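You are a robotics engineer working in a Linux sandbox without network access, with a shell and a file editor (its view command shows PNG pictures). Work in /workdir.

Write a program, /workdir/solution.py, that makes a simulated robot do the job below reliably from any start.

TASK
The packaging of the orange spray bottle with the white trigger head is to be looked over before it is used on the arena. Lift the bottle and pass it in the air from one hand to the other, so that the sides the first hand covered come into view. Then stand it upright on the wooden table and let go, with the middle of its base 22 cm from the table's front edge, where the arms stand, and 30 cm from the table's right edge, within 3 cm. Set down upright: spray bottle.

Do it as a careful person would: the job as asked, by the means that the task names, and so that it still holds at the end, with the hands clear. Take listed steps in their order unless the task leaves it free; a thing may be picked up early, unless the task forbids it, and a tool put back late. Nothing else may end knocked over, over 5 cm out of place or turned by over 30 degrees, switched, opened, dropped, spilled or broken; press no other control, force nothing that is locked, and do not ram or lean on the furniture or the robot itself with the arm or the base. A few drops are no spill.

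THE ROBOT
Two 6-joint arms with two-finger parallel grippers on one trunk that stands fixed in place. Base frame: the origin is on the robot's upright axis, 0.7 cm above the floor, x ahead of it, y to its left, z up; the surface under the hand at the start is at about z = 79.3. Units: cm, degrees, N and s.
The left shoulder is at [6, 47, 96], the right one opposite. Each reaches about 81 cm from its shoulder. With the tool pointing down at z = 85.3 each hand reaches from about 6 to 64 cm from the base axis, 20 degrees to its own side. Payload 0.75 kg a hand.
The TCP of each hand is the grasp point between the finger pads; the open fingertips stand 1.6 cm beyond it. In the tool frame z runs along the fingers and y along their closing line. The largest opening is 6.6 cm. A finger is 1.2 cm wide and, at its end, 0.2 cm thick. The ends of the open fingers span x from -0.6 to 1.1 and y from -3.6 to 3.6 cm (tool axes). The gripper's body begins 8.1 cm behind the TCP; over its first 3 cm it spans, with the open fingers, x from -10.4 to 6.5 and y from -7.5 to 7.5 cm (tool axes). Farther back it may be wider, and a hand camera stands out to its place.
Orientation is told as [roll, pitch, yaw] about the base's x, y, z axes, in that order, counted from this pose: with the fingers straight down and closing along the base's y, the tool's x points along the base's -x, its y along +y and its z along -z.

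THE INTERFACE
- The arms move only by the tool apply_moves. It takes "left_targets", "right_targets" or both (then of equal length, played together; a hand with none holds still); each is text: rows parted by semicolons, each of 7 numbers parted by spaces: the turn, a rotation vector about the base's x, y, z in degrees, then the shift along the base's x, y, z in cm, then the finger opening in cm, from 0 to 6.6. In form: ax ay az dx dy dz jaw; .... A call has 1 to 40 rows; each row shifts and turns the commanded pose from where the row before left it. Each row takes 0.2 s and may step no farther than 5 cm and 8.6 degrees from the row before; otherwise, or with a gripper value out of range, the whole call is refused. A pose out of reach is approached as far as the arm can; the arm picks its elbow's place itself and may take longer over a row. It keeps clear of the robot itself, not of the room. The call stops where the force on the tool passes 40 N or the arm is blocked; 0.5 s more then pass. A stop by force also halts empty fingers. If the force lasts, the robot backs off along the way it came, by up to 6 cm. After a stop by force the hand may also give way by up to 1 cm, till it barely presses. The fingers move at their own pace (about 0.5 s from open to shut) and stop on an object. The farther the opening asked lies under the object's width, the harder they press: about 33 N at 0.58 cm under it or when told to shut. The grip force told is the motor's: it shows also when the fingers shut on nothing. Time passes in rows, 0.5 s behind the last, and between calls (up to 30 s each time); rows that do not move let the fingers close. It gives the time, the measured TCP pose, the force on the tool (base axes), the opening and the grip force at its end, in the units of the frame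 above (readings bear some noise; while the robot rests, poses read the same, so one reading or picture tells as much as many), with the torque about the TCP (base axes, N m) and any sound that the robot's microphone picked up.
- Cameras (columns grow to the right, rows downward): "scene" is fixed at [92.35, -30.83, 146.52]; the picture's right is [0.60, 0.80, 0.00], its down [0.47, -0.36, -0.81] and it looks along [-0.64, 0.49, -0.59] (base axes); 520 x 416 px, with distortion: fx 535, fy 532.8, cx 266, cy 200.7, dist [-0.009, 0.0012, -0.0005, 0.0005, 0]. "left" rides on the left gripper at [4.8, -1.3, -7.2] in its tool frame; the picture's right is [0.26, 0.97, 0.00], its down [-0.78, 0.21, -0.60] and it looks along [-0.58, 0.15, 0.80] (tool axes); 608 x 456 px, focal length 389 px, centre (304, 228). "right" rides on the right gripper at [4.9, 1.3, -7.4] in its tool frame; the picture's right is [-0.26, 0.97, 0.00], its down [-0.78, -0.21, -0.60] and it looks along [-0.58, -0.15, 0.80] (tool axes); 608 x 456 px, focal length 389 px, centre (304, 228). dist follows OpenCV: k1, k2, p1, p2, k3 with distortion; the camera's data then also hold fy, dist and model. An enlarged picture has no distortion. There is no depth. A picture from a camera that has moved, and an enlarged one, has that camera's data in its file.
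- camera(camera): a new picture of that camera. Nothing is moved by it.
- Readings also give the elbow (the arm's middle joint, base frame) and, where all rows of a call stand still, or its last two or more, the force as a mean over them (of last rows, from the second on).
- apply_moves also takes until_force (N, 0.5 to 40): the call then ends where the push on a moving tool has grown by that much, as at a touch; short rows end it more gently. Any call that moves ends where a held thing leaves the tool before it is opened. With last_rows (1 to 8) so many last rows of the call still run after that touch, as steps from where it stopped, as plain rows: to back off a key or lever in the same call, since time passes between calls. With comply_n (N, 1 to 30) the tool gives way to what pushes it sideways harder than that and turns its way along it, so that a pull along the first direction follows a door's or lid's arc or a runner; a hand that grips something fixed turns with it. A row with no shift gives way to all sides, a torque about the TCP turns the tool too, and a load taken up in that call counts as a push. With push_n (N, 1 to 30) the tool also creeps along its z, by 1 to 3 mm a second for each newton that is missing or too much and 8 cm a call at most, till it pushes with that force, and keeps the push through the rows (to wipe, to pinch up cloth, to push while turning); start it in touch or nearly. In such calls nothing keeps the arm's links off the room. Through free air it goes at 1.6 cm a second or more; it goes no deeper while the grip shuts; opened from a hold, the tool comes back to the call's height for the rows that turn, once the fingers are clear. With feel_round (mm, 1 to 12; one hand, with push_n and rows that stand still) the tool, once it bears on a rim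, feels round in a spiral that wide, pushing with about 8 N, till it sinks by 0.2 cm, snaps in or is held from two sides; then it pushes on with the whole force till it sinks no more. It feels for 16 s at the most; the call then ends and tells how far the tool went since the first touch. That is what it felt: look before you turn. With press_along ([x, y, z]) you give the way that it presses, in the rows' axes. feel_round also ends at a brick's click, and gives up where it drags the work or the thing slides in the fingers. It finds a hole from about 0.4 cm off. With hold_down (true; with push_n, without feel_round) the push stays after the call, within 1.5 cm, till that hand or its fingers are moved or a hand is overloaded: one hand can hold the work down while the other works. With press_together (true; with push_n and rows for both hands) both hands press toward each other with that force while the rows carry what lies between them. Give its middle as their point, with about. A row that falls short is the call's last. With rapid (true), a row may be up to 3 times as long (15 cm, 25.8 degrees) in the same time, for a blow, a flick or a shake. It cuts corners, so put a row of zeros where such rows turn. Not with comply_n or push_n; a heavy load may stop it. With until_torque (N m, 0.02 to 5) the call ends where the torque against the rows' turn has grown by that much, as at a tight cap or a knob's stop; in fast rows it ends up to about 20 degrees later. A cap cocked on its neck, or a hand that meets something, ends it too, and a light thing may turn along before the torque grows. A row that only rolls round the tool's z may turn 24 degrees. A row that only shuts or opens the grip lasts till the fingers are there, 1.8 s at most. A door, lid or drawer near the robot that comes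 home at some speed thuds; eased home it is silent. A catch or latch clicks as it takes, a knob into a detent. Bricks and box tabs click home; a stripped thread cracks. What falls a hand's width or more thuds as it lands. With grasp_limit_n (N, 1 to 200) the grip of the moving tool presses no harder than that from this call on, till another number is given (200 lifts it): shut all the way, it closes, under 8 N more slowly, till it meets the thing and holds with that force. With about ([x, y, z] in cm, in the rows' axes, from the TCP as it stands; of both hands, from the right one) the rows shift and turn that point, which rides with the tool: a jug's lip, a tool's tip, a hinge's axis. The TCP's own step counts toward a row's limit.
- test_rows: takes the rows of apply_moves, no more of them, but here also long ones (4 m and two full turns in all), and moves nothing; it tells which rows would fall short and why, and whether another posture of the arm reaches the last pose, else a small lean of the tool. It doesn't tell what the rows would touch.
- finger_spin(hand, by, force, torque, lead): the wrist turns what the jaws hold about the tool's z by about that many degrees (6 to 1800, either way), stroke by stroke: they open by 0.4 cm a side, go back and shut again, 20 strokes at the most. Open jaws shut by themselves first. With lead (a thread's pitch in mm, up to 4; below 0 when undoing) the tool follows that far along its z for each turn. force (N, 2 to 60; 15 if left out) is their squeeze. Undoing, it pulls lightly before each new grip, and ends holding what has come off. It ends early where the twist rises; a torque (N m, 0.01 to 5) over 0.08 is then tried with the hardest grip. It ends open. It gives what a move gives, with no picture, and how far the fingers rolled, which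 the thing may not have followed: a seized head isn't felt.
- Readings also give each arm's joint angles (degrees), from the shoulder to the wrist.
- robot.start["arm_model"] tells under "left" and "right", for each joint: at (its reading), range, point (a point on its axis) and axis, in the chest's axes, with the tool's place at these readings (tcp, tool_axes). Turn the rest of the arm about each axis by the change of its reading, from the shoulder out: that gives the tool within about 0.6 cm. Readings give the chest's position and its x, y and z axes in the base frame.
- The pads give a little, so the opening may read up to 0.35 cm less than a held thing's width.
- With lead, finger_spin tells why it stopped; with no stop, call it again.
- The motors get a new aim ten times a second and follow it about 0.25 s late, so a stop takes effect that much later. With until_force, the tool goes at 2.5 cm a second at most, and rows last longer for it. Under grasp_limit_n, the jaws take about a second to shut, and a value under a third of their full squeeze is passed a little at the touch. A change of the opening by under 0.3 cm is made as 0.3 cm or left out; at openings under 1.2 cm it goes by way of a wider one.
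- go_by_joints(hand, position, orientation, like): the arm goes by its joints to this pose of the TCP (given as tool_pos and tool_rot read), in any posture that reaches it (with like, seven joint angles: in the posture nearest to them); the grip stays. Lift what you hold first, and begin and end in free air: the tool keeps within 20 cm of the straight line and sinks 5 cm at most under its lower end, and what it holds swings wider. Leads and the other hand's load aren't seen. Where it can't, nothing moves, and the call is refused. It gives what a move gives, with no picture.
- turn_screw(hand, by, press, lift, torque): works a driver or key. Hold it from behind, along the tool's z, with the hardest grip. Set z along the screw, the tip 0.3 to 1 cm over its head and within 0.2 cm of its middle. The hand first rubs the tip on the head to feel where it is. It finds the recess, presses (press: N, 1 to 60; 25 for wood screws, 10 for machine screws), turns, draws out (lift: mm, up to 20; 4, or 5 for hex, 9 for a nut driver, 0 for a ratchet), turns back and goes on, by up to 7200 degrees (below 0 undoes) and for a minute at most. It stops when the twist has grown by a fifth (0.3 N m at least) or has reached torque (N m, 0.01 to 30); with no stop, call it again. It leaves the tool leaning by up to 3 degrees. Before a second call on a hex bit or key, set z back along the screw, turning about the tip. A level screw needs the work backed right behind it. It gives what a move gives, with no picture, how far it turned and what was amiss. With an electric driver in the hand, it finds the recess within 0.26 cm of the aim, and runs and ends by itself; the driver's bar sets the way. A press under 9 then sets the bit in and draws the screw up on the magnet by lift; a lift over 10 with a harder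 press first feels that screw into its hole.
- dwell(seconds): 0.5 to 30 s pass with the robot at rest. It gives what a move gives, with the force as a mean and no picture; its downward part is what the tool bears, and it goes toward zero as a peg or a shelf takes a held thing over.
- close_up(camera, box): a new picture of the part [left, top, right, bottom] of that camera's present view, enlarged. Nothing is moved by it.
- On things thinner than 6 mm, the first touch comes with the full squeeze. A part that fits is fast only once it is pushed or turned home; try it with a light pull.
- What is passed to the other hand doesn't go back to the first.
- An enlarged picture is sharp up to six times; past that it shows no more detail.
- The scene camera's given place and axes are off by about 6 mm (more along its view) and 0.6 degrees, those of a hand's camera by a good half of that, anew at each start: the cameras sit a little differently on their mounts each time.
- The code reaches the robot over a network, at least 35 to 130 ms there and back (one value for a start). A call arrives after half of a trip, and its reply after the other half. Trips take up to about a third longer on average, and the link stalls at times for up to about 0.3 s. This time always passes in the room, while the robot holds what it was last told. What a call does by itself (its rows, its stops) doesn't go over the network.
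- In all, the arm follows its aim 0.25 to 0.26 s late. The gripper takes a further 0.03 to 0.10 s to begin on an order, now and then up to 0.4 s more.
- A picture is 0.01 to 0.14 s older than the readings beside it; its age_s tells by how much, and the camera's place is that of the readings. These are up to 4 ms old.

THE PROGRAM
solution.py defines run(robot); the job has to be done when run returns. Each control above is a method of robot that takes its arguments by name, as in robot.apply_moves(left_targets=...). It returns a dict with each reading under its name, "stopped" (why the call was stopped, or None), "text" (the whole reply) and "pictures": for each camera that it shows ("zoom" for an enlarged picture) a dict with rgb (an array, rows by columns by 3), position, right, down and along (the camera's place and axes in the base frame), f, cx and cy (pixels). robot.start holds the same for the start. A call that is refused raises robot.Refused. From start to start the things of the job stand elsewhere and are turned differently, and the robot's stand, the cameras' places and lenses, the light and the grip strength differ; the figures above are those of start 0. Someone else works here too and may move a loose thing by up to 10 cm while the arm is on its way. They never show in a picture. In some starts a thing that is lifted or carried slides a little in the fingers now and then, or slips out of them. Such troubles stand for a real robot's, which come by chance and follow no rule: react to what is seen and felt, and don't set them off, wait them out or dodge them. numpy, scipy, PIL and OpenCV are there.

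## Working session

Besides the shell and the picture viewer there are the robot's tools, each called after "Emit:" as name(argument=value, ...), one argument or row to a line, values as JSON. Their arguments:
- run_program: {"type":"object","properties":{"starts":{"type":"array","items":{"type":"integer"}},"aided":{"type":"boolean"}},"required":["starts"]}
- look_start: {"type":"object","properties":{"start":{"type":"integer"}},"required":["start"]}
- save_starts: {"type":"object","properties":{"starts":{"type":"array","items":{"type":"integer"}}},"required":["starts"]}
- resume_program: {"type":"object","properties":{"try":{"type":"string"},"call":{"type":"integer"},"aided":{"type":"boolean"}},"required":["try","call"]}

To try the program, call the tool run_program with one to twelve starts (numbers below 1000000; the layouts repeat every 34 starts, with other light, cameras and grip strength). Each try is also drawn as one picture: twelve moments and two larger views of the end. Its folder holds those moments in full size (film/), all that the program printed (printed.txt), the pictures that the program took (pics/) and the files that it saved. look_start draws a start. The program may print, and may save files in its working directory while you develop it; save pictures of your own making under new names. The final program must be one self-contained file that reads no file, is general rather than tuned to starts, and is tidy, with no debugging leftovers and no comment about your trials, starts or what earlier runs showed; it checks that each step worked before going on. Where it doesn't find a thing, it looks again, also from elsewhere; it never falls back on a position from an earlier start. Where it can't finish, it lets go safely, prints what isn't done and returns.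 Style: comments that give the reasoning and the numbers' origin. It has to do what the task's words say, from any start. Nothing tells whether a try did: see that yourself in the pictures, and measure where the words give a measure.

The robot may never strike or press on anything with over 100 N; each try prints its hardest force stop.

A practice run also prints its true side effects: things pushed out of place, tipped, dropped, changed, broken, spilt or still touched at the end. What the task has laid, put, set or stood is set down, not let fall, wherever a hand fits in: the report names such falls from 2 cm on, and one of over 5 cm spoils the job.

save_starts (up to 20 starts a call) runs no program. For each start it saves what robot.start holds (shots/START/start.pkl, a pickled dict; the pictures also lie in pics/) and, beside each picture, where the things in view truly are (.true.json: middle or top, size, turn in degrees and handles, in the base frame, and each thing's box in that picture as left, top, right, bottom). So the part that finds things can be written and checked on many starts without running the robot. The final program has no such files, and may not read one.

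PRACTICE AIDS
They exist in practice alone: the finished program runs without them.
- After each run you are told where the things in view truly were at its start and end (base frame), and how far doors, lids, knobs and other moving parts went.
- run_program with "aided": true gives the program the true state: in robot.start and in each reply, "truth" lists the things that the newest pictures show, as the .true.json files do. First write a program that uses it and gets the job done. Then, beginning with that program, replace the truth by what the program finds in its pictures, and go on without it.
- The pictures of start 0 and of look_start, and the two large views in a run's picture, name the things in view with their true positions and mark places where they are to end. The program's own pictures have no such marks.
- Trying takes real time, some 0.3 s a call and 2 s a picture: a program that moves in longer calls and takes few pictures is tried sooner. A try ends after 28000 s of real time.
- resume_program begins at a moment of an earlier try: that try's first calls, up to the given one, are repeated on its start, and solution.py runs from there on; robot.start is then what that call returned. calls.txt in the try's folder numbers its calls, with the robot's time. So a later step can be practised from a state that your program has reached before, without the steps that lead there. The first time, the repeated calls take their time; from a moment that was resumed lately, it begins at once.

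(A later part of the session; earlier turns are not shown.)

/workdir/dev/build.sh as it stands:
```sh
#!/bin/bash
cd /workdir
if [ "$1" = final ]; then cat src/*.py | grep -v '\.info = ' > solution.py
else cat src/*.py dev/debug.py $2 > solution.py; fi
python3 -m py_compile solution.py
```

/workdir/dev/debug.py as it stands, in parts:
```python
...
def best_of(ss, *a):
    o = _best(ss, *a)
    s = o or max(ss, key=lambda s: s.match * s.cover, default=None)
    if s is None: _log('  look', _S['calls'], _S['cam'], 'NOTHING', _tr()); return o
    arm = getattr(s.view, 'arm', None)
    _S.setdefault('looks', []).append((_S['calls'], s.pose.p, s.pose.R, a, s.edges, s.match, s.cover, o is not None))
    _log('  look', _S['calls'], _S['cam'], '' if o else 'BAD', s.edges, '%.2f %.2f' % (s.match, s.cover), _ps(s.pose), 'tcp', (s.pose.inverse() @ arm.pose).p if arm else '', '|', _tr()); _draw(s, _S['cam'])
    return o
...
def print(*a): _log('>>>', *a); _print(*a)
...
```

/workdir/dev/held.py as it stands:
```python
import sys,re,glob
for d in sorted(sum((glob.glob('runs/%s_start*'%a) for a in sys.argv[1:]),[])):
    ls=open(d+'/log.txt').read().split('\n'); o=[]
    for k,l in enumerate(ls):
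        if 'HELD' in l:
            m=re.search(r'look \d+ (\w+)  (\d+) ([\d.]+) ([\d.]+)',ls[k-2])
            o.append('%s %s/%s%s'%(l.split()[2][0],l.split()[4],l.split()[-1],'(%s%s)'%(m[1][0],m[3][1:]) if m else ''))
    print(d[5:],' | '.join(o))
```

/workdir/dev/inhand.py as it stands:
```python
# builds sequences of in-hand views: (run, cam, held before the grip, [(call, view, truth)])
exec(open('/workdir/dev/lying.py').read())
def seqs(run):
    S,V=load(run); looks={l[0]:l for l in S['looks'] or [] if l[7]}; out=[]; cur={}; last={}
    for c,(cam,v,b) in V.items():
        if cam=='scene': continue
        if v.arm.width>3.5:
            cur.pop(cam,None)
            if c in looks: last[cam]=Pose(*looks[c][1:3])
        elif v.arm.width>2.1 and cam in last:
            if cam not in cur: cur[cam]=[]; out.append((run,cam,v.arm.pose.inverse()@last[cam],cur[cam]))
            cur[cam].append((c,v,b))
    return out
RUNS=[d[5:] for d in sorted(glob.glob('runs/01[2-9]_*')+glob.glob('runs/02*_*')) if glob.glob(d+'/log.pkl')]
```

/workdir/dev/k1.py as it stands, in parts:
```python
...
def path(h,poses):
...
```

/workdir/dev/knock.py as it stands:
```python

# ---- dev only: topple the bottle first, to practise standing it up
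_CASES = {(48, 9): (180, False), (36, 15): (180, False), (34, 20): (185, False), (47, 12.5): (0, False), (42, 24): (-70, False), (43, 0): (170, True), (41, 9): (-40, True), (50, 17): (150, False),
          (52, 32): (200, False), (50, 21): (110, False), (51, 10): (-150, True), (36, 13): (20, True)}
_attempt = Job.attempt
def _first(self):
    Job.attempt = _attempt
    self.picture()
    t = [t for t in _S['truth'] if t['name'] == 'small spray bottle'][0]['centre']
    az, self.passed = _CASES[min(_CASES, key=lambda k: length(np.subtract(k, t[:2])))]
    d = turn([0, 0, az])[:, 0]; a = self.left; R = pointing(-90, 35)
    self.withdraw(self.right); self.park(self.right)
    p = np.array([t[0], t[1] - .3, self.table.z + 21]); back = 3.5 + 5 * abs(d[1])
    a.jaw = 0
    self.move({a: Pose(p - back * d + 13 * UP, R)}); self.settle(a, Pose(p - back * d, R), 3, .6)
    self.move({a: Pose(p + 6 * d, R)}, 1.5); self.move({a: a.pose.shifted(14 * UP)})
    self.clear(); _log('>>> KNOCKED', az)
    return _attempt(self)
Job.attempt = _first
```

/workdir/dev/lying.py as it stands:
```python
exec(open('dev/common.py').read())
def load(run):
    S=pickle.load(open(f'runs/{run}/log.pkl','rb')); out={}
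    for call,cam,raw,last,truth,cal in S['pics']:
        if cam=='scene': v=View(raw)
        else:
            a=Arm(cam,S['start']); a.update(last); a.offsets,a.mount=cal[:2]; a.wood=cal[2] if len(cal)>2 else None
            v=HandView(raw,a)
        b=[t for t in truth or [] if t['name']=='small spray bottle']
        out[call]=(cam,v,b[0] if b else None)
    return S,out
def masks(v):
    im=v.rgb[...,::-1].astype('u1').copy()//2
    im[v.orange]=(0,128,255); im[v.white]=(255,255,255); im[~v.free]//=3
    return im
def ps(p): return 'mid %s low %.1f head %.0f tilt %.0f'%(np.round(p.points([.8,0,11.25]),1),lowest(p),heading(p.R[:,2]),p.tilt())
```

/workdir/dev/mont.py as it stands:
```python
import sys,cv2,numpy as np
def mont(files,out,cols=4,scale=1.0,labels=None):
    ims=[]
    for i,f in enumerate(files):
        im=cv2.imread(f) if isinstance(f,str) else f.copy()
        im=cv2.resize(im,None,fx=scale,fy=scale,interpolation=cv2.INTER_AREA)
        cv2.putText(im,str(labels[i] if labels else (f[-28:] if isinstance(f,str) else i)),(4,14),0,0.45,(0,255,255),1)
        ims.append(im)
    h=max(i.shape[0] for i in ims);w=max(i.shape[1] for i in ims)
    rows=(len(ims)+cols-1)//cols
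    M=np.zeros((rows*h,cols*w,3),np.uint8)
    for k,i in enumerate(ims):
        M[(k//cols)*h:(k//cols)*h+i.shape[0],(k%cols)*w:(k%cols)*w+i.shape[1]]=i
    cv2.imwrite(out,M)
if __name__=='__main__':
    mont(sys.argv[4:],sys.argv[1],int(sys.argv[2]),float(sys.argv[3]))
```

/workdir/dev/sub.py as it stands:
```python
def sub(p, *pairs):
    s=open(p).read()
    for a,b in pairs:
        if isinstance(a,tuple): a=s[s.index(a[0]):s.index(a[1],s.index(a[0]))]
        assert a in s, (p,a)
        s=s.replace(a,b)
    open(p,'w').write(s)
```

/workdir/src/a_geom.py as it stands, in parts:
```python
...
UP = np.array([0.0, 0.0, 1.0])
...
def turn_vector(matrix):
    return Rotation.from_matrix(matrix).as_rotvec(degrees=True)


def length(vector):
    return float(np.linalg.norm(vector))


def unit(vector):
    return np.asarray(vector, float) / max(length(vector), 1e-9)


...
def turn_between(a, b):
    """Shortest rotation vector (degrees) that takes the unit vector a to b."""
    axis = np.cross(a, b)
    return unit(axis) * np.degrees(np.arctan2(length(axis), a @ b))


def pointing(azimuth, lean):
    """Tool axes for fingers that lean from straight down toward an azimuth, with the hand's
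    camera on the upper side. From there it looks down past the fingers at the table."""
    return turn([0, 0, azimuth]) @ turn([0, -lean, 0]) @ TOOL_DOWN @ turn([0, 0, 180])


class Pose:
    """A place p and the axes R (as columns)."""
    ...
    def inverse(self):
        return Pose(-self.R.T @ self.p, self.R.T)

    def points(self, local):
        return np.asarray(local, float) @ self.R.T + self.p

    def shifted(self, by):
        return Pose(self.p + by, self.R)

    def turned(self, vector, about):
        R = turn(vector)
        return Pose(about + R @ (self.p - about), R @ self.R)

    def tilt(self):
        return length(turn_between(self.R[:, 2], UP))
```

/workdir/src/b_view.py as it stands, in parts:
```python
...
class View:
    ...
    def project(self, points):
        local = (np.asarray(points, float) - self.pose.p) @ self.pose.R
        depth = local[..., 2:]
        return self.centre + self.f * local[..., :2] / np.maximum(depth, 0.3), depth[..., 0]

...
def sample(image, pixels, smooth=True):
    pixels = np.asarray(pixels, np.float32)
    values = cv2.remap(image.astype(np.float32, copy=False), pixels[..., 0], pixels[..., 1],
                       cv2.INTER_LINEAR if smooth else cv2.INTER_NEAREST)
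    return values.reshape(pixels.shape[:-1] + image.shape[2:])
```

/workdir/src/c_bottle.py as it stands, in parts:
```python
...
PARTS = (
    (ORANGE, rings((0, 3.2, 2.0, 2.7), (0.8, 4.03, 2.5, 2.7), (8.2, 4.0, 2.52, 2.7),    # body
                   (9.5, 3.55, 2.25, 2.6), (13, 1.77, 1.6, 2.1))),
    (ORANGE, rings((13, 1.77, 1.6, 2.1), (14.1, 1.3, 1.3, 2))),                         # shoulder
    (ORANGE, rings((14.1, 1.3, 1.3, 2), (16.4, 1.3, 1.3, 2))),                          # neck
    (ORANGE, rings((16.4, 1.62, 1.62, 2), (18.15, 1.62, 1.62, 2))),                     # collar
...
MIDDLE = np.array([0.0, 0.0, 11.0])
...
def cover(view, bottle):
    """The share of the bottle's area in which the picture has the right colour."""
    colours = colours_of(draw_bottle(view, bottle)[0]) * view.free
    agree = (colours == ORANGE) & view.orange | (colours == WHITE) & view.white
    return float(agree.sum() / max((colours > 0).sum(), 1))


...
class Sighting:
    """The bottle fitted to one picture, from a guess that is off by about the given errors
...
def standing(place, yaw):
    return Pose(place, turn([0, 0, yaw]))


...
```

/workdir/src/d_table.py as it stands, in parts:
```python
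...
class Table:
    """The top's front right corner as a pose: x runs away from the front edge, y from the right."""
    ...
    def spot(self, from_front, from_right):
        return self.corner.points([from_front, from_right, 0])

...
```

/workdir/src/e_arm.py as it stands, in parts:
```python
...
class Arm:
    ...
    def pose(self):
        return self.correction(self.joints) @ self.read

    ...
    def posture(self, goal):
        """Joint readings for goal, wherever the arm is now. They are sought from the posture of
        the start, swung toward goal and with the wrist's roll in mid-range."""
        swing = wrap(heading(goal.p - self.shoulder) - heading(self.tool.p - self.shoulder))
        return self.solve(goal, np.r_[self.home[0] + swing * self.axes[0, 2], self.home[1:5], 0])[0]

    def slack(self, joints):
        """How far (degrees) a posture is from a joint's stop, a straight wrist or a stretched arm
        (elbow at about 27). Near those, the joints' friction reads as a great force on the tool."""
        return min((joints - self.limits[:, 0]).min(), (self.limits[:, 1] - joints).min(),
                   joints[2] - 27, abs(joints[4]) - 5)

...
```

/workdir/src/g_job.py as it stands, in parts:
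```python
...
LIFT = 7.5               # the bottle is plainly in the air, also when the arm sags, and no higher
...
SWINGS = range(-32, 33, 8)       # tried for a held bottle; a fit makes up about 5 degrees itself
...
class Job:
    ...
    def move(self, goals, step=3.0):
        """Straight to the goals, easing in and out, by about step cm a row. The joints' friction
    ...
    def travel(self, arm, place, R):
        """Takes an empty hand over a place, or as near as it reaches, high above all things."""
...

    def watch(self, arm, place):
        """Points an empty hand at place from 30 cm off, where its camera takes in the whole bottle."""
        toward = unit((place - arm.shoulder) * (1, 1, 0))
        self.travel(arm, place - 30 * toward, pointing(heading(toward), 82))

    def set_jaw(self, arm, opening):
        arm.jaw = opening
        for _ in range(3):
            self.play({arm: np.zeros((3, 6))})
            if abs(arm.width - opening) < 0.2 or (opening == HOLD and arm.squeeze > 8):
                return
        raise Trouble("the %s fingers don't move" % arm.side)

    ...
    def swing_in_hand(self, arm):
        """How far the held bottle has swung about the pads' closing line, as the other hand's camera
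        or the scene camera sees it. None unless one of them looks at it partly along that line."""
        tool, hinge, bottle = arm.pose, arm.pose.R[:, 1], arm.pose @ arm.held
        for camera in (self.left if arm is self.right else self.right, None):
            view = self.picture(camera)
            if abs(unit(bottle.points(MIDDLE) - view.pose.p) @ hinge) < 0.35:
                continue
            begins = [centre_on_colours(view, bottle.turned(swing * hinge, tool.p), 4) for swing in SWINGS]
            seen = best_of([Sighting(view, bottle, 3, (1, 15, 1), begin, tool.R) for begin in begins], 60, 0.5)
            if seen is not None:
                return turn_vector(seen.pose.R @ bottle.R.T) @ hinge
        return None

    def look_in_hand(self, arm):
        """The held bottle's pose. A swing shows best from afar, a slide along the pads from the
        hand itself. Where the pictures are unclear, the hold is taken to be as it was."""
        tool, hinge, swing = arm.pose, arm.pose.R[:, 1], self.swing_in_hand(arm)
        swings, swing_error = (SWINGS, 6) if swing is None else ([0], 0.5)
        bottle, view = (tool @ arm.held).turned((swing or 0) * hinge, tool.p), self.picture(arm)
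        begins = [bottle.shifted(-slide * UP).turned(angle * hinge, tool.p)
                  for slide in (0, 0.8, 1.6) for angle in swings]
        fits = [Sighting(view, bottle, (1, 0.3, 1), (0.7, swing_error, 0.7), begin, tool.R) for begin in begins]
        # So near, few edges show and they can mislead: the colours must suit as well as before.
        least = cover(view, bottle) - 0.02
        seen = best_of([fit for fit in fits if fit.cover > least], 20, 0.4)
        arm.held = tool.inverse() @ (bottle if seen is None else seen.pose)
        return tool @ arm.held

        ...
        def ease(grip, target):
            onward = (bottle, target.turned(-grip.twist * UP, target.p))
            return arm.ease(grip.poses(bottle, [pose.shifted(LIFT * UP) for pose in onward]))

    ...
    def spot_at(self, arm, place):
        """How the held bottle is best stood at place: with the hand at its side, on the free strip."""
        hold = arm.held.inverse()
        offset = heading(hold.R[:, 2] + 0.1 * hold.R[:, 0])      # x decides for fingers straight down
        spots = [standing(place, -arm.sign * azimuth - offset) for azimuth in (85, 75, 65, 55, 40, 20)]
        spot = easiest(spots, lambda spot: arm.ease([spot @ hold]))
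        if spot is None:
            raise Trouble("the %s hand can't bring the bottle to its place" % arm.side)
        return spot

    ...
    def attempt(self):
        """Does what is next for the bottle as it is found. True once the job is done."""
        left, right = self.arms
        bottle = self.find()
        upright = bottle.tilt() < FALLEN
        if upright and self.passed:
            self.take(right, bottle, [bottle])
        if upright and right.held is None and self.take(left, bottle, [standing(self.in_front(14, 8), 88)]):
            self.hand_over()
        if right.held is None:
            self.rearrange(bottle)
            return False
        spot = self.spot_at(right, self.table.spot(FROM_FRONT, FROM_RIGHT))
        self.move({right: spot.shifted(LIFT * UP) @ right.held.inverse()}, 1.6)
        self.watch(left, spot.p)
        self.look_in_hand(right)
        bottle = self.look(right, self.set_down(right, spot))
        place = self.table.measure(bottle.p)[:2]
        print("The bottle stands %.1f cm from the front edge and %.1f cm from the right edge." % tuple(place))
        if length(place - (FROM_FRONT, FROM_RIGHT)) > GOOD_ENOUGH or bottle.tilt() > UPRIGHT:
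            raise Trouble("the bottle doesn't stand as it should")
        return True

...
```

```bash
cd /workdir && python3 dev/held.py 027; python3 dev/sum.py 027 | cut -c1-170
```

```text
027_start1 l 2.3/0(r.93) | l 2.4/2(s.58) | l 0.7/1 | r 0.7/1 | r 2.2/2(l.73) | r 2.1/2(l.73) | r 0.6/1(l.74) | r 0.4/1(l.70)
027_start16 l 1.4/2 | l 1.0/10 | l 0.4/11 | r 12.2/11 | r 1.5/2(l.61) | r 0.8/1(l.65) | r 0.6/1(l.70) | r 0.2/0(l.68)
027_start58 l 0.9/1(s.60) | l 0.4/1(s.61) | l 0.4/1(s.51) | r 0.5/1(s.50) | r 2.2/3(l.75) | r 0.4/1(l.76) | r 0.2/1(l.79) | r 0.1/0(l.82)
027_start62 l 1.3/0(r.93) | l 1.2/0 | l 0.4/1(s.78) | r 1.2/1(s.62) | r 6.5/7(l.74) | r 2.8/3(l.71) | r 0.7/1(l.73) | r 0.1/0(l.75)
027_start66 l 2.4/0 | l 2.8/4 | l 0.6/2 | r 3.6/1 | r 2.2/3(l.70) | r 0.4/1(l.68) | r 0.3/1(l.62) | r 0.6/1(l.72)
027_start1 est [-0.3  0.1] end [-0.8  0.3] ('1396', [0.36, 0.4]) look 123/0.80/0.92 hand 29/0.44/0.85 BAD 1 stops 0
027_start16 est [-0.7  0.3] end [-0.3  0.4] ('1460', [0.34, 0.4]) look 133/0.78/0.91 hand 40/0.45/0.85 BAD 4 stops 0
027_start58 est [0.2 0.6] end [-0.8  0.8] ('1642', [0.4, 0.39]) look 113/0.68/0.91 hand 34/0.40/0.87 BAD 3 stops 0
027_start62 est [-0.7 -0.2] end [-0.7 -0.5] ('1208', [0.38, 0.4]) look 112/0.74/0.86 hand 36/0.51/0.92 BAD 5 stops 0
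027_start66 est [-0.4  0.5] end [-0.8  0.8] ('1184', [0.32, 0.33]) look 109/0.71/0.91 hand 27/0.40/0.94 BAD 1 stops 0
```

```bash
cd /workdir && grep -E "look|HELD" runs/027_start16/log.txt | sed -n '5,22p' | cut -c1-185; grep -B2 -A4 "Taking" runs/027_start62/log.txt | cut -c1-170; grep JOINTS runs/027_*/log.txt | cut -c1-220; python3 - <<'E'
exec(open('/workdir/dev/lying.py').read())
for r in (62,1,16,58,66):
    S,V=load(f'027_start{r}'); v=[v for c,(cam,v,b) in V.items() if cam=='left'][-1]; a=v.arm
    print(r,a.pose.p,a.joints,a.posture(a.pose),a.slack(a.joints))
print(a.limits.T)
E
python3 dev/mont.py /tmp/m.jpg 3 0.7 $(ls runs/027_start16/fit_*left.jpg | sed -n '4,6p') $(ls runs/027_start16/fit_*left.jpg | tail -1) $(ls runs/027_start62/fit_*left.jpg | tail -1)  $(ls runs/027_start16/fit_*right.jpg | head -1)
```

```text
  look 33 left  174 0.80 0.93 mid [47.  11.6 90.7] foot 79.5 yaw 85 tilt [-0.  -0.7] tcp [ 0.1 -0.  20.6] | TRUE mid [47.3 11.7 90.4] foot 79.1 yaw 85 tilt 0
  look 38 left  48 0.80 0.85 mid [46.6 11.7 90.9] foot 79.6 yaw 85 tilt [-0.1 -1.4] tcp [ 0.  -0.5 20.2] | TRUE mid [47.  11.8 90.4] foot 79.1 yaw 85 tilt 2
  HELD 38 left tilt 1.4 mid [46.6 11.7 90.9] foot 79.6 yaw 85 tilt [-0.1 -1.4] tcp [ 0.  -0.5 20.2] | TRUE mid [47.  11.8 90.4] foot 79.1 yaw 85 tilt 2
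  look 43 left BAD 9 0.16 0.57 mid [46.8 12.  98.3] foot 87.0 yaw 85 tilt [-1.  -0.8] tcp [-0.4 -0.5 20.2] | TRUE mid [46.6 10.5 94.8] foot 82.8 yaw 86 tilt 10
  HELD 43 left tilt 1.0 mid [46.8 11.8 98.3] foot 87.0 yaw 85 tilt [ 0.3 -0.9] tcp [ 0.  -0.5 20.2] | TRUE mid [46.6 10.5 94.8] foot 82.8 yaw 86 tilt 10
  look 50 left BAD 9 0.16 0.49 mid [40.4  0.2 98. ] foot 86.8 yaw 88 tilt [-1.7 -0.2] tcp [-0.4 -0.5 20.2] | TRUE mid [40.3 -1.3 94.5] foot 82.4 yaw 90 tilt 11
  HELD 50 left tilt 0.4 mid [40.4  0.  98. ] foot 86.8 yaw 88 tilt [-0.4 -0.2] tcp [ 0.  -0.5 20.2] | TRUE mid [40.3 -1.3 94.5] foot 82.4 yaw 90 tilt 11
  look 52 right  185 0.82 0.92 mid [40.  -1.6 94.7] foot 83.5 yaw 89 tilt [-8.1  3.1] tcp [-12.6   0.7  21.2] | TRUE mid [40.3 -1.3 94.5] foot 82.4 yaw 90 tilt 11
  look 54 right  181 0.88 0.93 mid [40.  -1.6 94.8] foot 83.7 yaw 90 tilt [-9.5  3. ] tcp [-12.8   0.4  19.7] | TRUE mid [40.3 -1.3 94.5] foot 82.4 yaw 90 tilt 11
  look 57 right  146 0.78 0.94 mid [40.  -1.4 94.7] foot 83.6 yaw 89 tilt [-9.6  3.1] tcp [-6.  -0.  16.5] | TRUE mid [40.3 -1.3 94.5] foot 82.4 yaw 90 tilt 11
  look 61 right  133 0.88 0.96 mid [40.  -1.3 94.7] foot 83.6 yaw 89 tilt [-10.5   3. ] tcp [ 0.2  0.  14.6] | TRUE mid [40.3 -1.3 94.5] foot 82.4 yaw 90 tilt 11
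  look 65 right  77 0.82 0.97 mid [40.1 -1.5 94.6] foot 83.6 yaw 90 tilt [-11.9   2.6] tcp [ 0.3  0.1 14.7] | TRUE mid [40.4 -1.3 94.5] foot 82.4 yaw 89 tilt 11
  HELD 65 right tilt 12.2 mid [40.1 -1.5 94.6] foot 83.6 yaw 90 tilt [-11.9   2.6] tcp [ 0.3  0.1 14.7] | TRUE mid [40.4 -1.3 94.5] foot 82.4 yaw 89 tilt 11
  look 72 left  137 0.61 0.74 mid [ 46.7 -16.8  97. ] foot 85.7 yaw 74 tilt [0.9 1.1] tcp [31.7 36.6 27.2] | TRUE mid [ 47.5 -16.3  96.2] foot 84.9 yaw 74 tilt 2
  look 73 right  40 0.45 0.96 mid [ 47.1 -16.3  96.3] foot 85.0 yaw 74 tilt [0.9 1.2] tcp [ 0.2  0.1 14.6] | TRUE mid [ 47.5 -16.3  96.2] foot 84.9 yaw 74 tilt 2
  HELD 73 right tilt 1.5 mid [ 47.1 -16.3  96.3] foot 85.0 yaw 74 tilt [0.9 1.2] tcp [ 0.2  0.1 14.6] | TRUE mid [ 47.5 -16.3  96.2] foot 84.9 yaw 74 tilt 2
  look 77 left  153 0.65 0.76 mid [ 46.2 -16.8  96.6] foot 85.4 yaw 75 tilt [ 0.3 -0.8] tcp [32.4 35.  28.8] | TRUE mid [ 47.1 -16.7  95.8] foot 84.5 yaw 75 tilt 1
  look 78 right BAD 31 0.36 0.96 mid [ 46.8 -16.6  95.9] foot 84.6 yaw 75 tilt [ 0.4 -0.7] tcp [ 0.2  0.2 14.5] | TRUE mid [ 47.1 -16.7  95.8] foot 84.5 yaw 75 tilt 1
#58 62s l 4 [0.  4.9 4.4] -> [ 44.1  12.4 116.6] F [-2. -1. -8.] w 6.56 0.0 
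#59 64s r 10 [ 8.8 -5.2  0.4] -> [ 52.1  -6.1 101.3] F [15.  7. -8.] w 2.43 32.8 
>>> Taking the straight way: it found no way there; nothing moved
#60 68s l 12 [-24.   18.2   0.1] -> [ 19.8  30.9 118.9] F [ 3. -2.  9.] w 6.56 0.0 
  look 61 left  214 0.74 0.82 mid [49.6 -4.8 97.4] foot 86.2 yaw 66 tilt [-5.5  3.5] tcp [17.7 42.5 33.6] | TRUE mid [50.9 -6.  96.8] foot 85.0 yaw 65 tilt 7
  look 62 right BAD 22 0.35 0.95 mid [50.6 -6.3 97.3] foot 86.1 yaw 66 tilt [-5.6  3.3] tcp [ 0.5 -0.3 14.9] | TRUE mid [50.9 -6.  96.8] foot 85.0 yaw 65 tilt 7
  HELD 62 right tilt 6.5 mid [50.8 -5.8 97.5] foot 86.3 yaw 66 tilt [-5.6  3.4] tcp [ 0.  -0.3 14.6] | TRUE mid [50.9 -6.  96.8] foot 85.0 yaw 65 tilt 7
runs/027_start1/log.txt:#87 100s JOINTS left [-13.2  -5.7   0.  101.   64.4 100.6  78.7] -> [-13.1  -5.9   0.  102.   63.7 100.2  79.1] [ 37.5  36.2 114.9] None
runs/027_start16/log.txt:#70 82s JOINTS left [  57.   -57.1    0.   147.9   -5.8    8.8 -171.5] -> [  56.8  -56.4    0.   147.8   -4.2    9.1 -173. ] [ 21.5  23.8 113.1] None
runs/027_start16/log.txt:#99 112s JOINTS left [-13.7  -4.8   0.  102.7  66.3  99.   77.7] -> [-13.4  -4.8   0.  103.4  65.6  98.8  77.4] [ 38.2  36.2 114.3] None
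runs/027_start58/log.txt:#66 77s JOINTS left [ 55.4 -52.5   0.  145.3  13.9   5.4 164.9] -> [ 55.7 -51.6   0.  145.2   6.9   5.9 171.7] [ 22.6  22.2 114.1] None
runs/027_start58/log.txt:#93 104s JOINTS left [-11.6  -5.3   0.  101.7  61.3  98.6  80. ] -> [-11.5  -5.2   0.  102.4  60.7  98.4  80.3] [ 37.7  35.9 113.4] None
runs/027_start62/log.txt:#86 92s JOINTS left [-13.4  -5.5   0.   98.9  66.5  98.9  80.7] -> [-13.2  -5.5   0.   99.8  65.9  98.6  80.9] [ 38.7  36.2 116.4] None
runs/027_start66/log.txt:#88 100s JOINTS left [-12.7  -5.6   0.  101.6  64.3  97.8  77.9] -> [-12.4  -5.7   0.  102.5  63.7  97.3  78.2] [ 38.3  35.9 114.5] None
62 [ 19.63  31.02 118.29] [ 41.  -72.5 142.2  19.2  28.  161.2] [ 34.92 -72.45 142.23  30.87  30.28 150.22] 13.800000000000011
1 [ 19.93  30.53 117.31] [ 47.6 -72.5 144.7   4.5  26.5 169.4] [ 41.57 -72.46 144.73  19.04  27.62 155.46] 5.599999999999994
16 [ 20.79  23.71 114.07] [  56.8  -57.   147.8   -1.     8.7 -176.1] [  57.65  -57.01  147.86   -8.73    8.8  -168.37] -1.0999999999999943
58 [ 22.62  22.72 114.66] [ 56.1 -52.5 145.4   3.3   5.3 175.9] [ 55.08 -52.56 145.39  16.81   5.63 162.3 ] -0.9000000000000057
66 [ 23.56  17.53 115.83] [ 57.  -40.9 137.9  60.8   3.1 115.7] [ 56.9  -40.89 137.93  63.07   3.22 113.44] -1.9
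[[-175. -104.    2. -175. -105. -175.]
 [ 175.   70.  178.  175.  126.  175.]]
```

View /tmp/m.jpg

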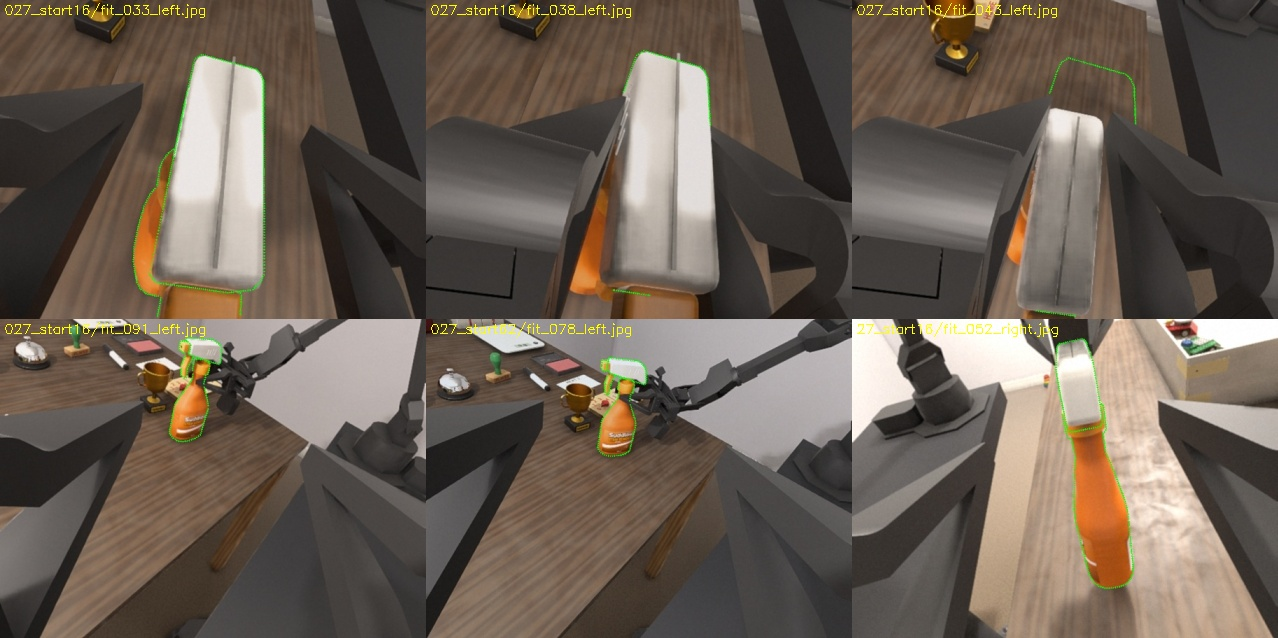

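```bash
cd /workdir && cat > /tmp/t4.py <<'E'
exec(open('/workdir/dev/lying.py').read())
cases=[]
for r,yaw in ((62,65),(16,75),(66,75),(58,65)):
    S,V=load(f'027_start{r}'); v=[v for c,(cam,v,b) in V.items() if cam=='left'][-1]
    cases.append((v,standing(Table(Pose(*S['table'])).spot(22,30),yaw)))
res=[]
for dx,dy,az,lean in product((-22,-16,-10),(22,28,34),(-70,-80,-90),(55,65,75,82)):
    o=[]
    for v,b in cases:
        a=v.arm; P=Pose(b.p+(dx,dy,35),pointing(az,lean)); v.pose=P@v.on_tool
        pts=b.shifted(5*UP).points(np.vstack([p for _,p in PARTS])); px=v.project(pts)[0]
        o.append((a.ease([P]),sample(v.free,px[None])[0].mean(),abs(unit(b.points(MIDDLE)+5*UP-v.pose.p)@b.R[:,1])))
    res.append((dx,dy,az,lean,*np.min(o,0)))
res=np.array(res); res=res[(res[:,4]>20)&(res[:,5]>.8)]
print(res[np.argsort(-res[:,5]*res[:,6])][:14])
E
python3 /tmp/t4.py
```

```text
[[-16.    34.   -70.    82.    20.66   1.     0.53]
 [-10.    28.   -70.    82.    20.23   1.     0.45]
 [-16.    34.   -80.    82.    35.7    0.86   0.51]
 [-10.    34.   -70.    82.    27.91   1.     0.43]
 [-10.    34.   -80.    82.    41.77   1.     0.41]
 [-10.    28.   -80.    82.    33.98   0.97   0.42]
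 [-10.    34.   -70.    75.    26.18   0.95   0.43]
 [-10.    28.   -80.    75.    32.92   0.96   0.42]
 [-10.    22.   -70.    65.    22.79   0.89   0.43]
 [-10.    22.   -80.    75.    27.31   0.88   0.43]
 [-10.    34.   -80.    75.    40.3    0.89   0.41]
 [-10.    34.   -90.    82.    37.5    0.85   0.39]]
```

```bash
cd /workdir && python3 - <<'E'
import sys; sys.path.insert(0,'dev')
from sub import sub
sub('src/g_job.py',
(("    def watch(self","    def set_jaw(self"),""),
('''        self.move({right: spot.shifted(LIFT * UP) @ right.held.inverse()}, 1.6)
        self.watch(left, spot.p)
        self.look_in_hand(right)
''','''        # From here the left hand sees the whole bottle over its fingers, a third turned to the side.
        self.travel(left, spot.p + (-15, 34, 0), pointing(-77, 82))
'''),
("sees the whole bottle over its fingers, a third turned to the side.","sees the whole bottle past its fingers, and partly from the side."),
("@ hinge) < 0.35:","@ hinge) < 0.3:"),
("(85, 75, 65, 55, 40, 20)","(75, 65, 55, 40, 20)"),
("for slide in (0, 0.8, 1.6) for angle in swings]","for slide in (0, 0.8, 1.6, 2.4, 3.2) for angle in swings]"))
E
cat > /tmp/t5.py <<'E'
exec(open('/workdir/dev/inhand.py').read())
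from multiprocessing import Pool
cv2.setNumThreads(1)
def step(view,held,mode):
    tool=view.arm.pose; bottle=tool@held; least=cover(view,bottle)-.02
    if mode=='none': return held
    slides,err,pen=mode
    B=[(sl,a) for sl in slides for a in SWINGS]
    fits=[Sighting(view,bottle,(1,.3,1),(.7,err,.7),bottle.shifted(-sl*UP).turned(a*tool.R[:,1],tool.p),tool.R) for sl,a in B]
    s=best_of([f for f in fits if f.cover>least+pen*length(turn_vector(f.pose.R@bottle.R.T))],20,.4)
    return held if s is None else tool.inverse()@s.pose
S5=(0,.8,1.6,2.4,3.2)
MODES=('none',(S5,6,0),(S5,3,0),(S5,3,.005))
def one(run):
    try: Q=seqs(run)
    except Exception as e: return []
    o=[]
    for run,cam,held0,L in Q:
        lying=(L[0][1].arm.pose@held0).tilt()>30
        if not lying and cam=='left':
            y=held0.R[:,2]; a=held0.R[:,1]; b=unit(np.array([0,1.,0])-y*y[1]); b*=np.sign(a@b); held0=held0.turned(turn_between(a,b),held0.p) if length(turn_between(a,b))>7 else held0
        R={}
        for m in MODES:
            held=held0; r=[]
            for c,v,b in L:
                t=time.process_time(); held=step(v,held,m); p=v.arm.pose@held
                r.append((c,p.tilt()-(b.get('tilt') or 0) if b else np.nan,p.points([.8,0,11.25])[2]-b['centre'][2] if b else np.nan,time.process_time()-t))
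            R[m]=np.array(r)
        o.append((run,cam,lying,R))
    return o
A=sum(Pool(4).map(one,[r for r in RUNS if r>='016']),[])
for name,f in (('left',lambda a:a[1]=='left' and not a[2]),('right',lambda a:a[1]=='right' and not a[2]),('lying',lambda a:a[2])):
    for m in MODES:
        B=[a for a in A if f(a)]
        t=abs(np.concatenate([a[3][m][:,1] for a in B])); z=abs(np.concatenate([a[3][m][:,2]-a[3]['none'][0,2] for a in B]))
        print(name,m[1:],len(t),'tilt>3:',(t>3).sum(),'>5:',(t>5).sum(),'max %.1f'%np.nanmax(t),'| z>.5:',(z>.5).sum(),'max %.1f'%np.nanmax(z),'%.1fs'%np.mean([a[3][m][:,3].mean() for a in B]))
for a in A:
    if a[0]=='027_start16' and a[1]=='left': print([a[3][m][:,1:3].T for m in MODES[1:3]])
E
OMP_NUM_THREADS=1 python3 /tmp/t5.py
```

```text
left one 161 tilt>3: 5 >5: 4 max 10.5 | z>.5: 14 max 3.2 0.0s
left (6, 0) 161 tilt>3: 6 >5: 4 max 10.5 | z>.5: 8 max 3.3 0.7s
left (3, 0) 161 tilt>3: 6 >5: 4 max 10.6 | z>.5: 7 max 3.3 0.7s
left (3, 0.005) 161 tilt>3: 6 >5: 4 max 10.6 | z>.5: 7 max 3.3 0.7s
right one 208 tilt>3: 17 >5: 7 max 9.2 | z>.5: 4 max 0.6 0.0s
right (6, 0) 208 tilt>3: 19 >5: 7 max 9.2 | z>.5: 12 max 0.8 0.8s
right (3, 0) 208 tilt>3: 16 >5: 7 max 9.2 | z>.5: 3 max 0.7 0.8s
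right (3, 0.005) 208 tilt>3: 16 >5: 7 max 9.2 | z>.5: 3 max 0.7 0.8s
lying one 61 tilt>3: 25 >5: 17 max 17.5 | z>.5: 5 max 1.0 0.0s
lying (6, 0) 61 tilt>3: 16 >5: 11 max 17.6 | z>.5: 7 max 1.0 0.9s
lying (3, 0) 61 tilt>3: 17 >5: 13 max 17.6 | z>.5: 6 max 1.4 0.9s
lying (3, 0.005) 61 tilt>3: 18 >5: 13 max 17.6 | z>.5: 6 max 1.4 0.9s
[array([[ -0.73,  -9.19, -10.49, -10.38],
       [  0.47,   3.46,   3.51,   3.49]]), array([[ -0.74,  -9.17, -10.57, -10.46],
       [  0.48,   3.46,   3.51,   3.49]])]
```

```bash
cd /workdir && python3 - <<'E'
import sys; sys.path.insert(0,'dev')
from sub import sub
sub('src/g_job.py',("(0, 0.8, 1.6, 2.4, 3.2)","(0, 0.8, 1.6, 2.4)"),("(SWINGS, 6) if","(SWINGS, 3) if"))
E
dev/build.sh dev dev/knock.py
```

```text
(no output)
```

Emit:
run_program(
  starts=[0,17,6,7,1],
  aided=true,
)

```text
start 0: the program ran to its end; ended at 201 s after 160 calls; force stops 4, the hardest at 58 N; side effects: none; picture: runs/028_start0/film.png
truly, at the start (base frame, cm): small spray bottle middle [48.5, 9.0, 90.5], turned -86.0 degrees; table front strip top [38.7, 35.3, 79.3], turned -86.0 degrees; blue armour brick middle [60.4, 61.5, 83.5], turned 29.0 degrees; trophy cup middle [61.5, -8.3, 84.5], turned -96.0 degrees; small spray bottle trigger middle [48.3, 12.1, 97.3], turned to -0.0 degrees (shut 0.0, open 20.0); green flipper toy robot rear wheels middle [60.8, 61.6, 80.4], turned to -0.0 degrees (shut 0.0, open 360.0); red score dial middle [64.1, -20.9, 81.0], turned to 0.0 degrees (shut 0.0, open 200.0); grey flywheel middle [63.8, 80.0, 83.7], turned to 0.0 degrees (shut 0.0, open 360.0); green flipper toy robot middle [64.0, 63.4, 81.2], turned 29.0 degrees; blue score dial middle [64.6, -30.0, 81.0], turned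 to 0.0 degrees (shut 0.0, open 200.0); grey scoop of the green robot middle [65.5, 64.2, 81.7], turned to -0.0 degrees (shut 0.0, open 70.0)
truly, at the end (base frame, cm): small spray bottle middle [49.7, -8.3, 90.5], turned -115.0 degrees; table front strip top [38.7, 35.3, 79.3], turned -86.0 degrees; small spray bottle trigger middle [51.0, -5.5, 97.3], turned to -0.0 degrees (shut 0.0, open 20.0); blue armour brick middle [60.0, 24.1, 83.5], turned 14.0 degrees; white flipper toy robot rear wheels middle [60.4, 24.2, 80.4], turned to -0.0 degrees (shut 0.0, open 360.0); white flipper toy robot middle [64.0, 25.1, 81.2], turned 14.0 degrees; grey scoop of the white robot middle [65.6, 25.5, 81.7], turned to -0.0 degrees (shut 0.0, open 70.0); white flipper toy robot front wheels middle [64.7, 25.2, 80.4], turned to -0.0 degrees (shut 0.0, open 360.0)
truly, parts that move: small spray bottle trigger turns from 0 (shut) to 20 (open) degrees: -0 at the start, -0 to -0 on the way, -0 at the end; green flipper toy robot rear wheels turns from 0 (shut) to 360 (open) degrees: -0 at the start, -0 to -0 on the way, -0 at the end; red score dial turns from 0 (shut) to 200 (open) degrees: 0 at the start, 0 to 0 on the way, 0 at the end; grey flywheel turns from 0 (shut) to 360 (open) degrees: 0 at the start, 0 to 0 on the way, 0 at the end; blue score dial turns from 0 (shut) to 200 (open) degrees: 0 at the start, 0 to 0 on the way, 0 at the end; grey scoop of the green robot turns from 0 (shut) to 70 (open) degrees: -0 at the start, -0 to -0 on the way, -0 at the end; white flipper toy robot rear wheels turns from 0 (shut) to 360 (open) degrees: -0 at the start, -0 to -0 on the way, -0 at the end; grey scoop of the white robot turns from 0 (shut) to 70 (open) degrees: -0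 at the start, -0 to -0 on the way, -0 at the end
The bottle stands 22.0 cm from the front edge and 29.6 cm from the right edge.
Done: the bottle was passed from hand to hand and stands at its place.

start 17: the program ran to its end; ended at 172 s after 149 calls; force stops 0; side effects: none; picture: runs/028_start17/film.png
truly, at the start (base frame, cm): small spray bottle middle [33.8, 19.6, 91.3], turned -84.0 degrees; table front strip top [37.6, 35.1, 80.0], turned -84.0 degrees; small spray bottle trigger middle [33.5, 22.7, 98.0], turned to -0.0 degrees (shut 0.0, open 20.0); blue armour brick middle [59.3, 24.7, 84.2], turned 16.0 degrees; trophy cup middle [61.9, -7.7, 85.3], turned -94.0 degrees; white flipper toy robot rear wheels middle [59.7, 24.8, 81.2], turned to -0.0 degrees (shut 0.0, open 360.0); white flipper toy robot middle [63.2, 25.8, 81.9], turned 16.0 degrees; grey scoop of the white robot middle [64.9, 26.2, 82.5], turned to -0.0 degrees (shut 0.0, open 70.0); red score dial middle [64.9, -20.2, 81.7], turned to 0.0 degrees (shut 0.0, open 200.0)
truly, at the end (base frame, cm): small spray bottle middle [49.9, -7.9, 91.3], turned -116.0 degrees; table front strip top [37.6, 35.1, 80.0], turned -84.0 degrees; small spray bottle trigger middle [51.2, -5.2, 98.0], turned to -0.0 degrees (shut 0.0, open 20.0)
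truly, parts that move: small spray bottle trigger turns from 0 (shut) to 20 (open) degrees: -0 at the start, -0 to -0 on the way, -0 at the end; white flipper toy robot rear wheels turns from 0 (shut) to 360 (open) degrees: -0 at the start, -0 to -0 on the way, -0 at the end; grey scoop of the white robot turns from 0 (shut) to 70 (open) degrees: -0 at the start, -0 to -0 on the way, -0 at the end; red score dial turns from 0 (shut) to 200 (open) degrees: 0 at the start, 0 to 0 on the way, 0 at the end; white flipper toy robot front wheels turns from 0 (shut) to 360 (open) degrees: -0 at the start, -0 to -0 on the way, -0 at the end; green flipper toy robot rear wheels turns from 0 (shut) to 360 (open) degrees: -0 at the start, -0 to -0 on the way, -0 at the end; grey scoop of the green robot turns from 0 (shut) to 70 (open) degrees: -0 at the start, -0 to -0 on the way, -0 at the end; blue score dial turns from 0 (shut) to 200 (open) degrees: 0 at the start, 0 to 0 on the way, 0 at the end
The bottle stands 21.8 cm from the front edge and 29.8 cm from the right edge.
Done: the bottle was passed from hand to hand and stands at its place.

start 6: the program ran to its end; ended at 296 s after 216 calls; force stops 1, the hardest at 40 N; side effects: none; picture: runs/028_start6/film.png
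truly, at the start (base frame, cm): small spray bottle middle [43.9, 0.2, 90.9], turned -94.0 degrees; table front strip top [38.9, 26.5, 79.6], turned -94.0 degrees; blue armour brick middle [63.7, 49.7, 83.8], turned 21.0 degrees; trophy cup middle [56.0, -19.7, 84.9], turned -104.0 degrees; small spray bottle trigger middle [44.1, 3.2, 97.7], turned to -0.0 degrees (shut 0.0, open 20.0); grey flywheel middle [69.4, 67.6, 84.0], turned to 0.0 degrees (shut 0.0, open 360.0); red score dial middle [56.9, -32.5, 81.3], turned to 0.0 degrees (shut 0.0, open 200.0); green flipper toy robot middle [67.5, 51.2, 81.5], turned 21.0 degrees; blue score dial middle [56.3, -41.6, 81.3], turned to 0.0 degrees (shut 0.0, open 200.0)
truly, at the end (base frame, cm): small spray bottle middle [44.4, -17.6, 90.9], turned -105.0 degrees; table front strip top [38.9, 26.5, 79.6], turned -94.0 degrees; small spray bottle trigger middle [45.2, -14.6, 97.7], turned to -0.0 degrees (shut 0.0, open 20.0); blue score dial middle [56.3, -41.6, 81.3], turned to 0.0 degrees (shut 0.0, open 200.0); red score dial middle [56.9, -32.5, 81.3], turned to 0.0 degrees (shut 0.0, open 200.0); trophy cup middle [56.0, -19.7, 84.9], turned -104.0 degrees; blue armour brick middle [63.7, 49.7, 83.8], turned 21.0 degrees; blue armour brick middle [58.6, 12.7, 83.8], turned 6.0 degrees
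truly, parts that move: small spray bottle trigger turns from 0 (shut) to 20 (open) degrees: -0 at the start, -0 to -0 on the way, -0 at the end; grey flywheel turns from 0 (shut) to 360 (open) degrees: 0 at the start, 0 to 0 on the way, 0 at the end; red score dial turns from 0 (shut) to 200 (open) degrees: 0 at the start, 0 to 0 on the way, 0 at the end; blue score dial turns from 0 (shut) to 200 (open) degrees: 0 at the start, 0 to 0 on the way, 0 at the end; grey scoop of the white robot turns from 0 (shut) to 70 (open) degrees: -0 at the start, -0 to -0 on the way, -0 at the end; white flipper toy robot rear wheels turns from 0 (shut) to 360 (open) degrees: -0 at the start, -0 to -0 on the way, -0 at the end; white flipper toy robot front wheels turns from 0 (shut) to 360 (open) degrees: -0 at the start, -0 to -0 on the way, -0 at the end
Trouble: the right hand has lost the bottle
Trouble: the bottle isn't where it was
The bottle stands 22.4 cm from the front edge and 30.1 cm from the right edge.
Done: the bottle was passed from hand to hand and stands at its place.

start 7: the program ran to its end; ended at 310 s after 176 calls; force stops 0; side effects: spray tipped; spray was dropped, not set down; small spray bottle was let fall 7 cm into its place; picture: runs/028_start7/film.png
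truly, at the start (base frame, cm): small spray bottle middle [51.4, 10.3, 91.8], turned -87.0 degrees; table front strip top [42.4, 35.4, 80.6], turned -87.0 degrees; small spray bottle trigger middle [51.2, 13.4, 98.6], turned to -0.0 degrees (shut 0.0, open 20.0); blue armour brick middle [63.6, 24.0, 84.8], turned 13.0 degrees; white flipper toy robot rear wheels middle [64.0, 24.1, 81.7], turned to -0.0 degrees (shut 0.0, open 360.0)
truly, at the end (base frame, cm): small spray bottle middle [42.6, -2.2, 82.8], turned -151.0 degrees; table front strip top [42.4, 35.4, 80.6], turned -87.0 degrees; blue armour brick middle [63.6, 24.0, 84.8], turned 13.0 degrees; white flipper toy robot rear wheels middle [64.0, 24.1, 81.7], turned to -0.0 degrees (shut 0.0, open 360.0); white flipper toy robot middle [67.6, 24.9, 82.5], turned 13.0 degrees
truly, parts that move: small spray bottle trigger turns from 0 (shut) to 20 (open) degrees: -0 at the start, -0 to -0 on the way, -0 at the end; white flipper toy robot rear wheels turns from 0 (shut) to 360 (open) degrees: -0 at the start, -0 to -0 on the way, -0 at the end; red score dial turns from 0 (shut) to 200 (open) degrees: 0 at the start, 0 to 0 on the way, 0 at the end; grey scoop of the white robot turns from 0 (shut) to 70 (open) degrees: -0 at the start, -0 to -0 on the way, -0 at the end; white flipper toy robot front wheels turns from 0 (shut) to 360 (open) degrees: -0 at the start, -0 to -0 on the way, -0 at the end; blue score dial turns from 0 (shut) to 200 (open) degrees: 0 at the start, 0 to 0 on the way, 0 at the end
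Trouble: the bottle isn't where it was
Trouble: the bottle isn't where it was
Trouble: the bottle is out of reach
Trouble: the bottle is out of reach
Trouble: the bottle is out of reach
Trouble: the bottle is out of reach
Trouble: the bottle is out of reach
Not done: the bottle was passed from hand to hand, but doesn't stand at its place.

start 1: the program ran to its end; ended at 196 s after 167 calls; force stops 0; side effects: none; picture: runs/028_start1/film.png
truly, at the start (base frame, cm): small spray bottle middle [52.7, 32.4, 91.1], turned -84.0 degrees; table front strip top [38.5, 37.3, 79.8], turned -84.0 degrees; trophy cup middle [63.4, -5.2, 85.1], turned -94.0 degrees
truly, at the end (base frame, cm): small spray bottle middle [51.3, -5.5, 91.1], turned -115.0 degrees; table front strip top [38.5, 37.3, 79.8], turned -84.0 degrees; blue armour brick middle [60.3, 27.2, 84.0], turned 16.0 degrees; small spray bottle trigger middle [52.6, -2.8, 97.9], turned to -0.0 degrees (shut 0.0, open 20.0); white flipper toy robot rear wheels middle [60.7, 27.3, 81.0], turned to -0.0 degrees (shut 0.0, open 360.0); white flipper toy robot middle [64.2, 28.3, 81.7], turned 16.0 degrees; grey scoop of the white robot middle [65.8, 28.8, 82.3], turned to -0.0 degrees (shut 0.0, open 70.0)
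truly, parts that move: small spray bottle trigger turns from 0 (shut) to 20 (open) degrees: -0 at the start, -0 to -0 on the way, -0 at the end; red score dial turns from 0 (shut) to 200 (open) degrees: 0 at the start, 0 to 0 on the way, 0 at the end; blue score dial turns from 0 (shut) to 200 (open) degrees: 0 at the start, 0 to 0 on the way, 0 at the end; white flipper toy robot rear wheels turns from 0 (shut) to 360 (open) degrees: -0 at the start, -0 to -0 on the way, -0 at the end; grey scoop of the white robot turns from 0 (shut) to 70 (open) degrees: -0 at the start, -0 to -0 on the way, -0 at the end; white flipper toy robot front wheels turns from 0 (shut) to 360 (open) degrees: -0 at the start, -0 to -0 on the way, -0 at the end; green flipper toy robot rear wheels turns from 0 (shut) to 360 (open) degrees: -0 at the start, -0 to -0 on the way, -0 at the end
The bottle stands 21.6 cm from the front edge and 29.8 cm from the right edge.
Done: the bottle was passed from hand to hand and stands at its place.
```

```bash
cd /workdir && python3 dev/held.py 028; grep -c JOINTS runs/028_*/log.txt
```

```text
028_start0 l 98.6/99(r.55) | l 4.2/4(r.92) | l 0.2/0(s.71) | l 0.4/1(r.90) | l 1.5/1(r.89) | l 0.6/0(r.92) | l 1.9/2(s.76) | l 0.3/1(s.63) | r 0.8/1 | r 0.5/1(l.75) | r 0.7/0(l.70) | r 0.6/0(l.71)
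028_start1 l 94.2/95(s.59) | l 1.4/1 | l 0.2/1 | l 0.8/1 | l 0.2/1 | l 0.8/0(s.72) | l 3.8/3(s.71) | l 0.8/1 | r 1.7/1 | r 5.2/5(l.66) | r 0.2/1(l.65) | r 4.8/5(l.61) | r 0.7/0(l.59) | r 0.9/0(l.62)
028_start17 l 84.1/82(s.52) | l 2.1/2(s.71) | l 0.3/0(s.75) | l 0.2/0(s.74) | l 0.1/0(s.71) | l 0.4/0(s.64) | l 0.5/1(s.71) | l 0.6/1(s.61) | r 0.6/1(s.58) | r 0.6/0(l.78) | r 0.2/1(l.65) | r 0.2/0(l.71)
028_start6 r 95.7/95(l.58) | r 81.8/82(l.64) | r 95.3/95(l.57) | r 95.6/95(l.66) | r 95.8/94(l.64) | r 14.8/15(s.76) | r 0.0/1(s.73) | r 4.5/4(s.61) | r 1.2/0(s.63) | r 0.8/0(s.66) | r 0.4/1 | r 1.4/2 | r 1.0/2(l.75) | r 0.4/1(l.68) | r 0.7/1(l.60)
028_start7 r 99.7/98(l.59) | r 75.4/76(l.60) | r 76.8/77(l.55) | r 94.8/95(l.56) | r 11.1/11(s.62) | r 0.1/1(s.63) | r 0.6/1(s.62) | r 3.3/3(s.58)
runs/028_start0/log.txt:2
runs/028_start1/log.txt:1
runs/028_start17/log.txt:1
runs/028_start6/log.txt:5
runs/028_start7/log.txt:8
```

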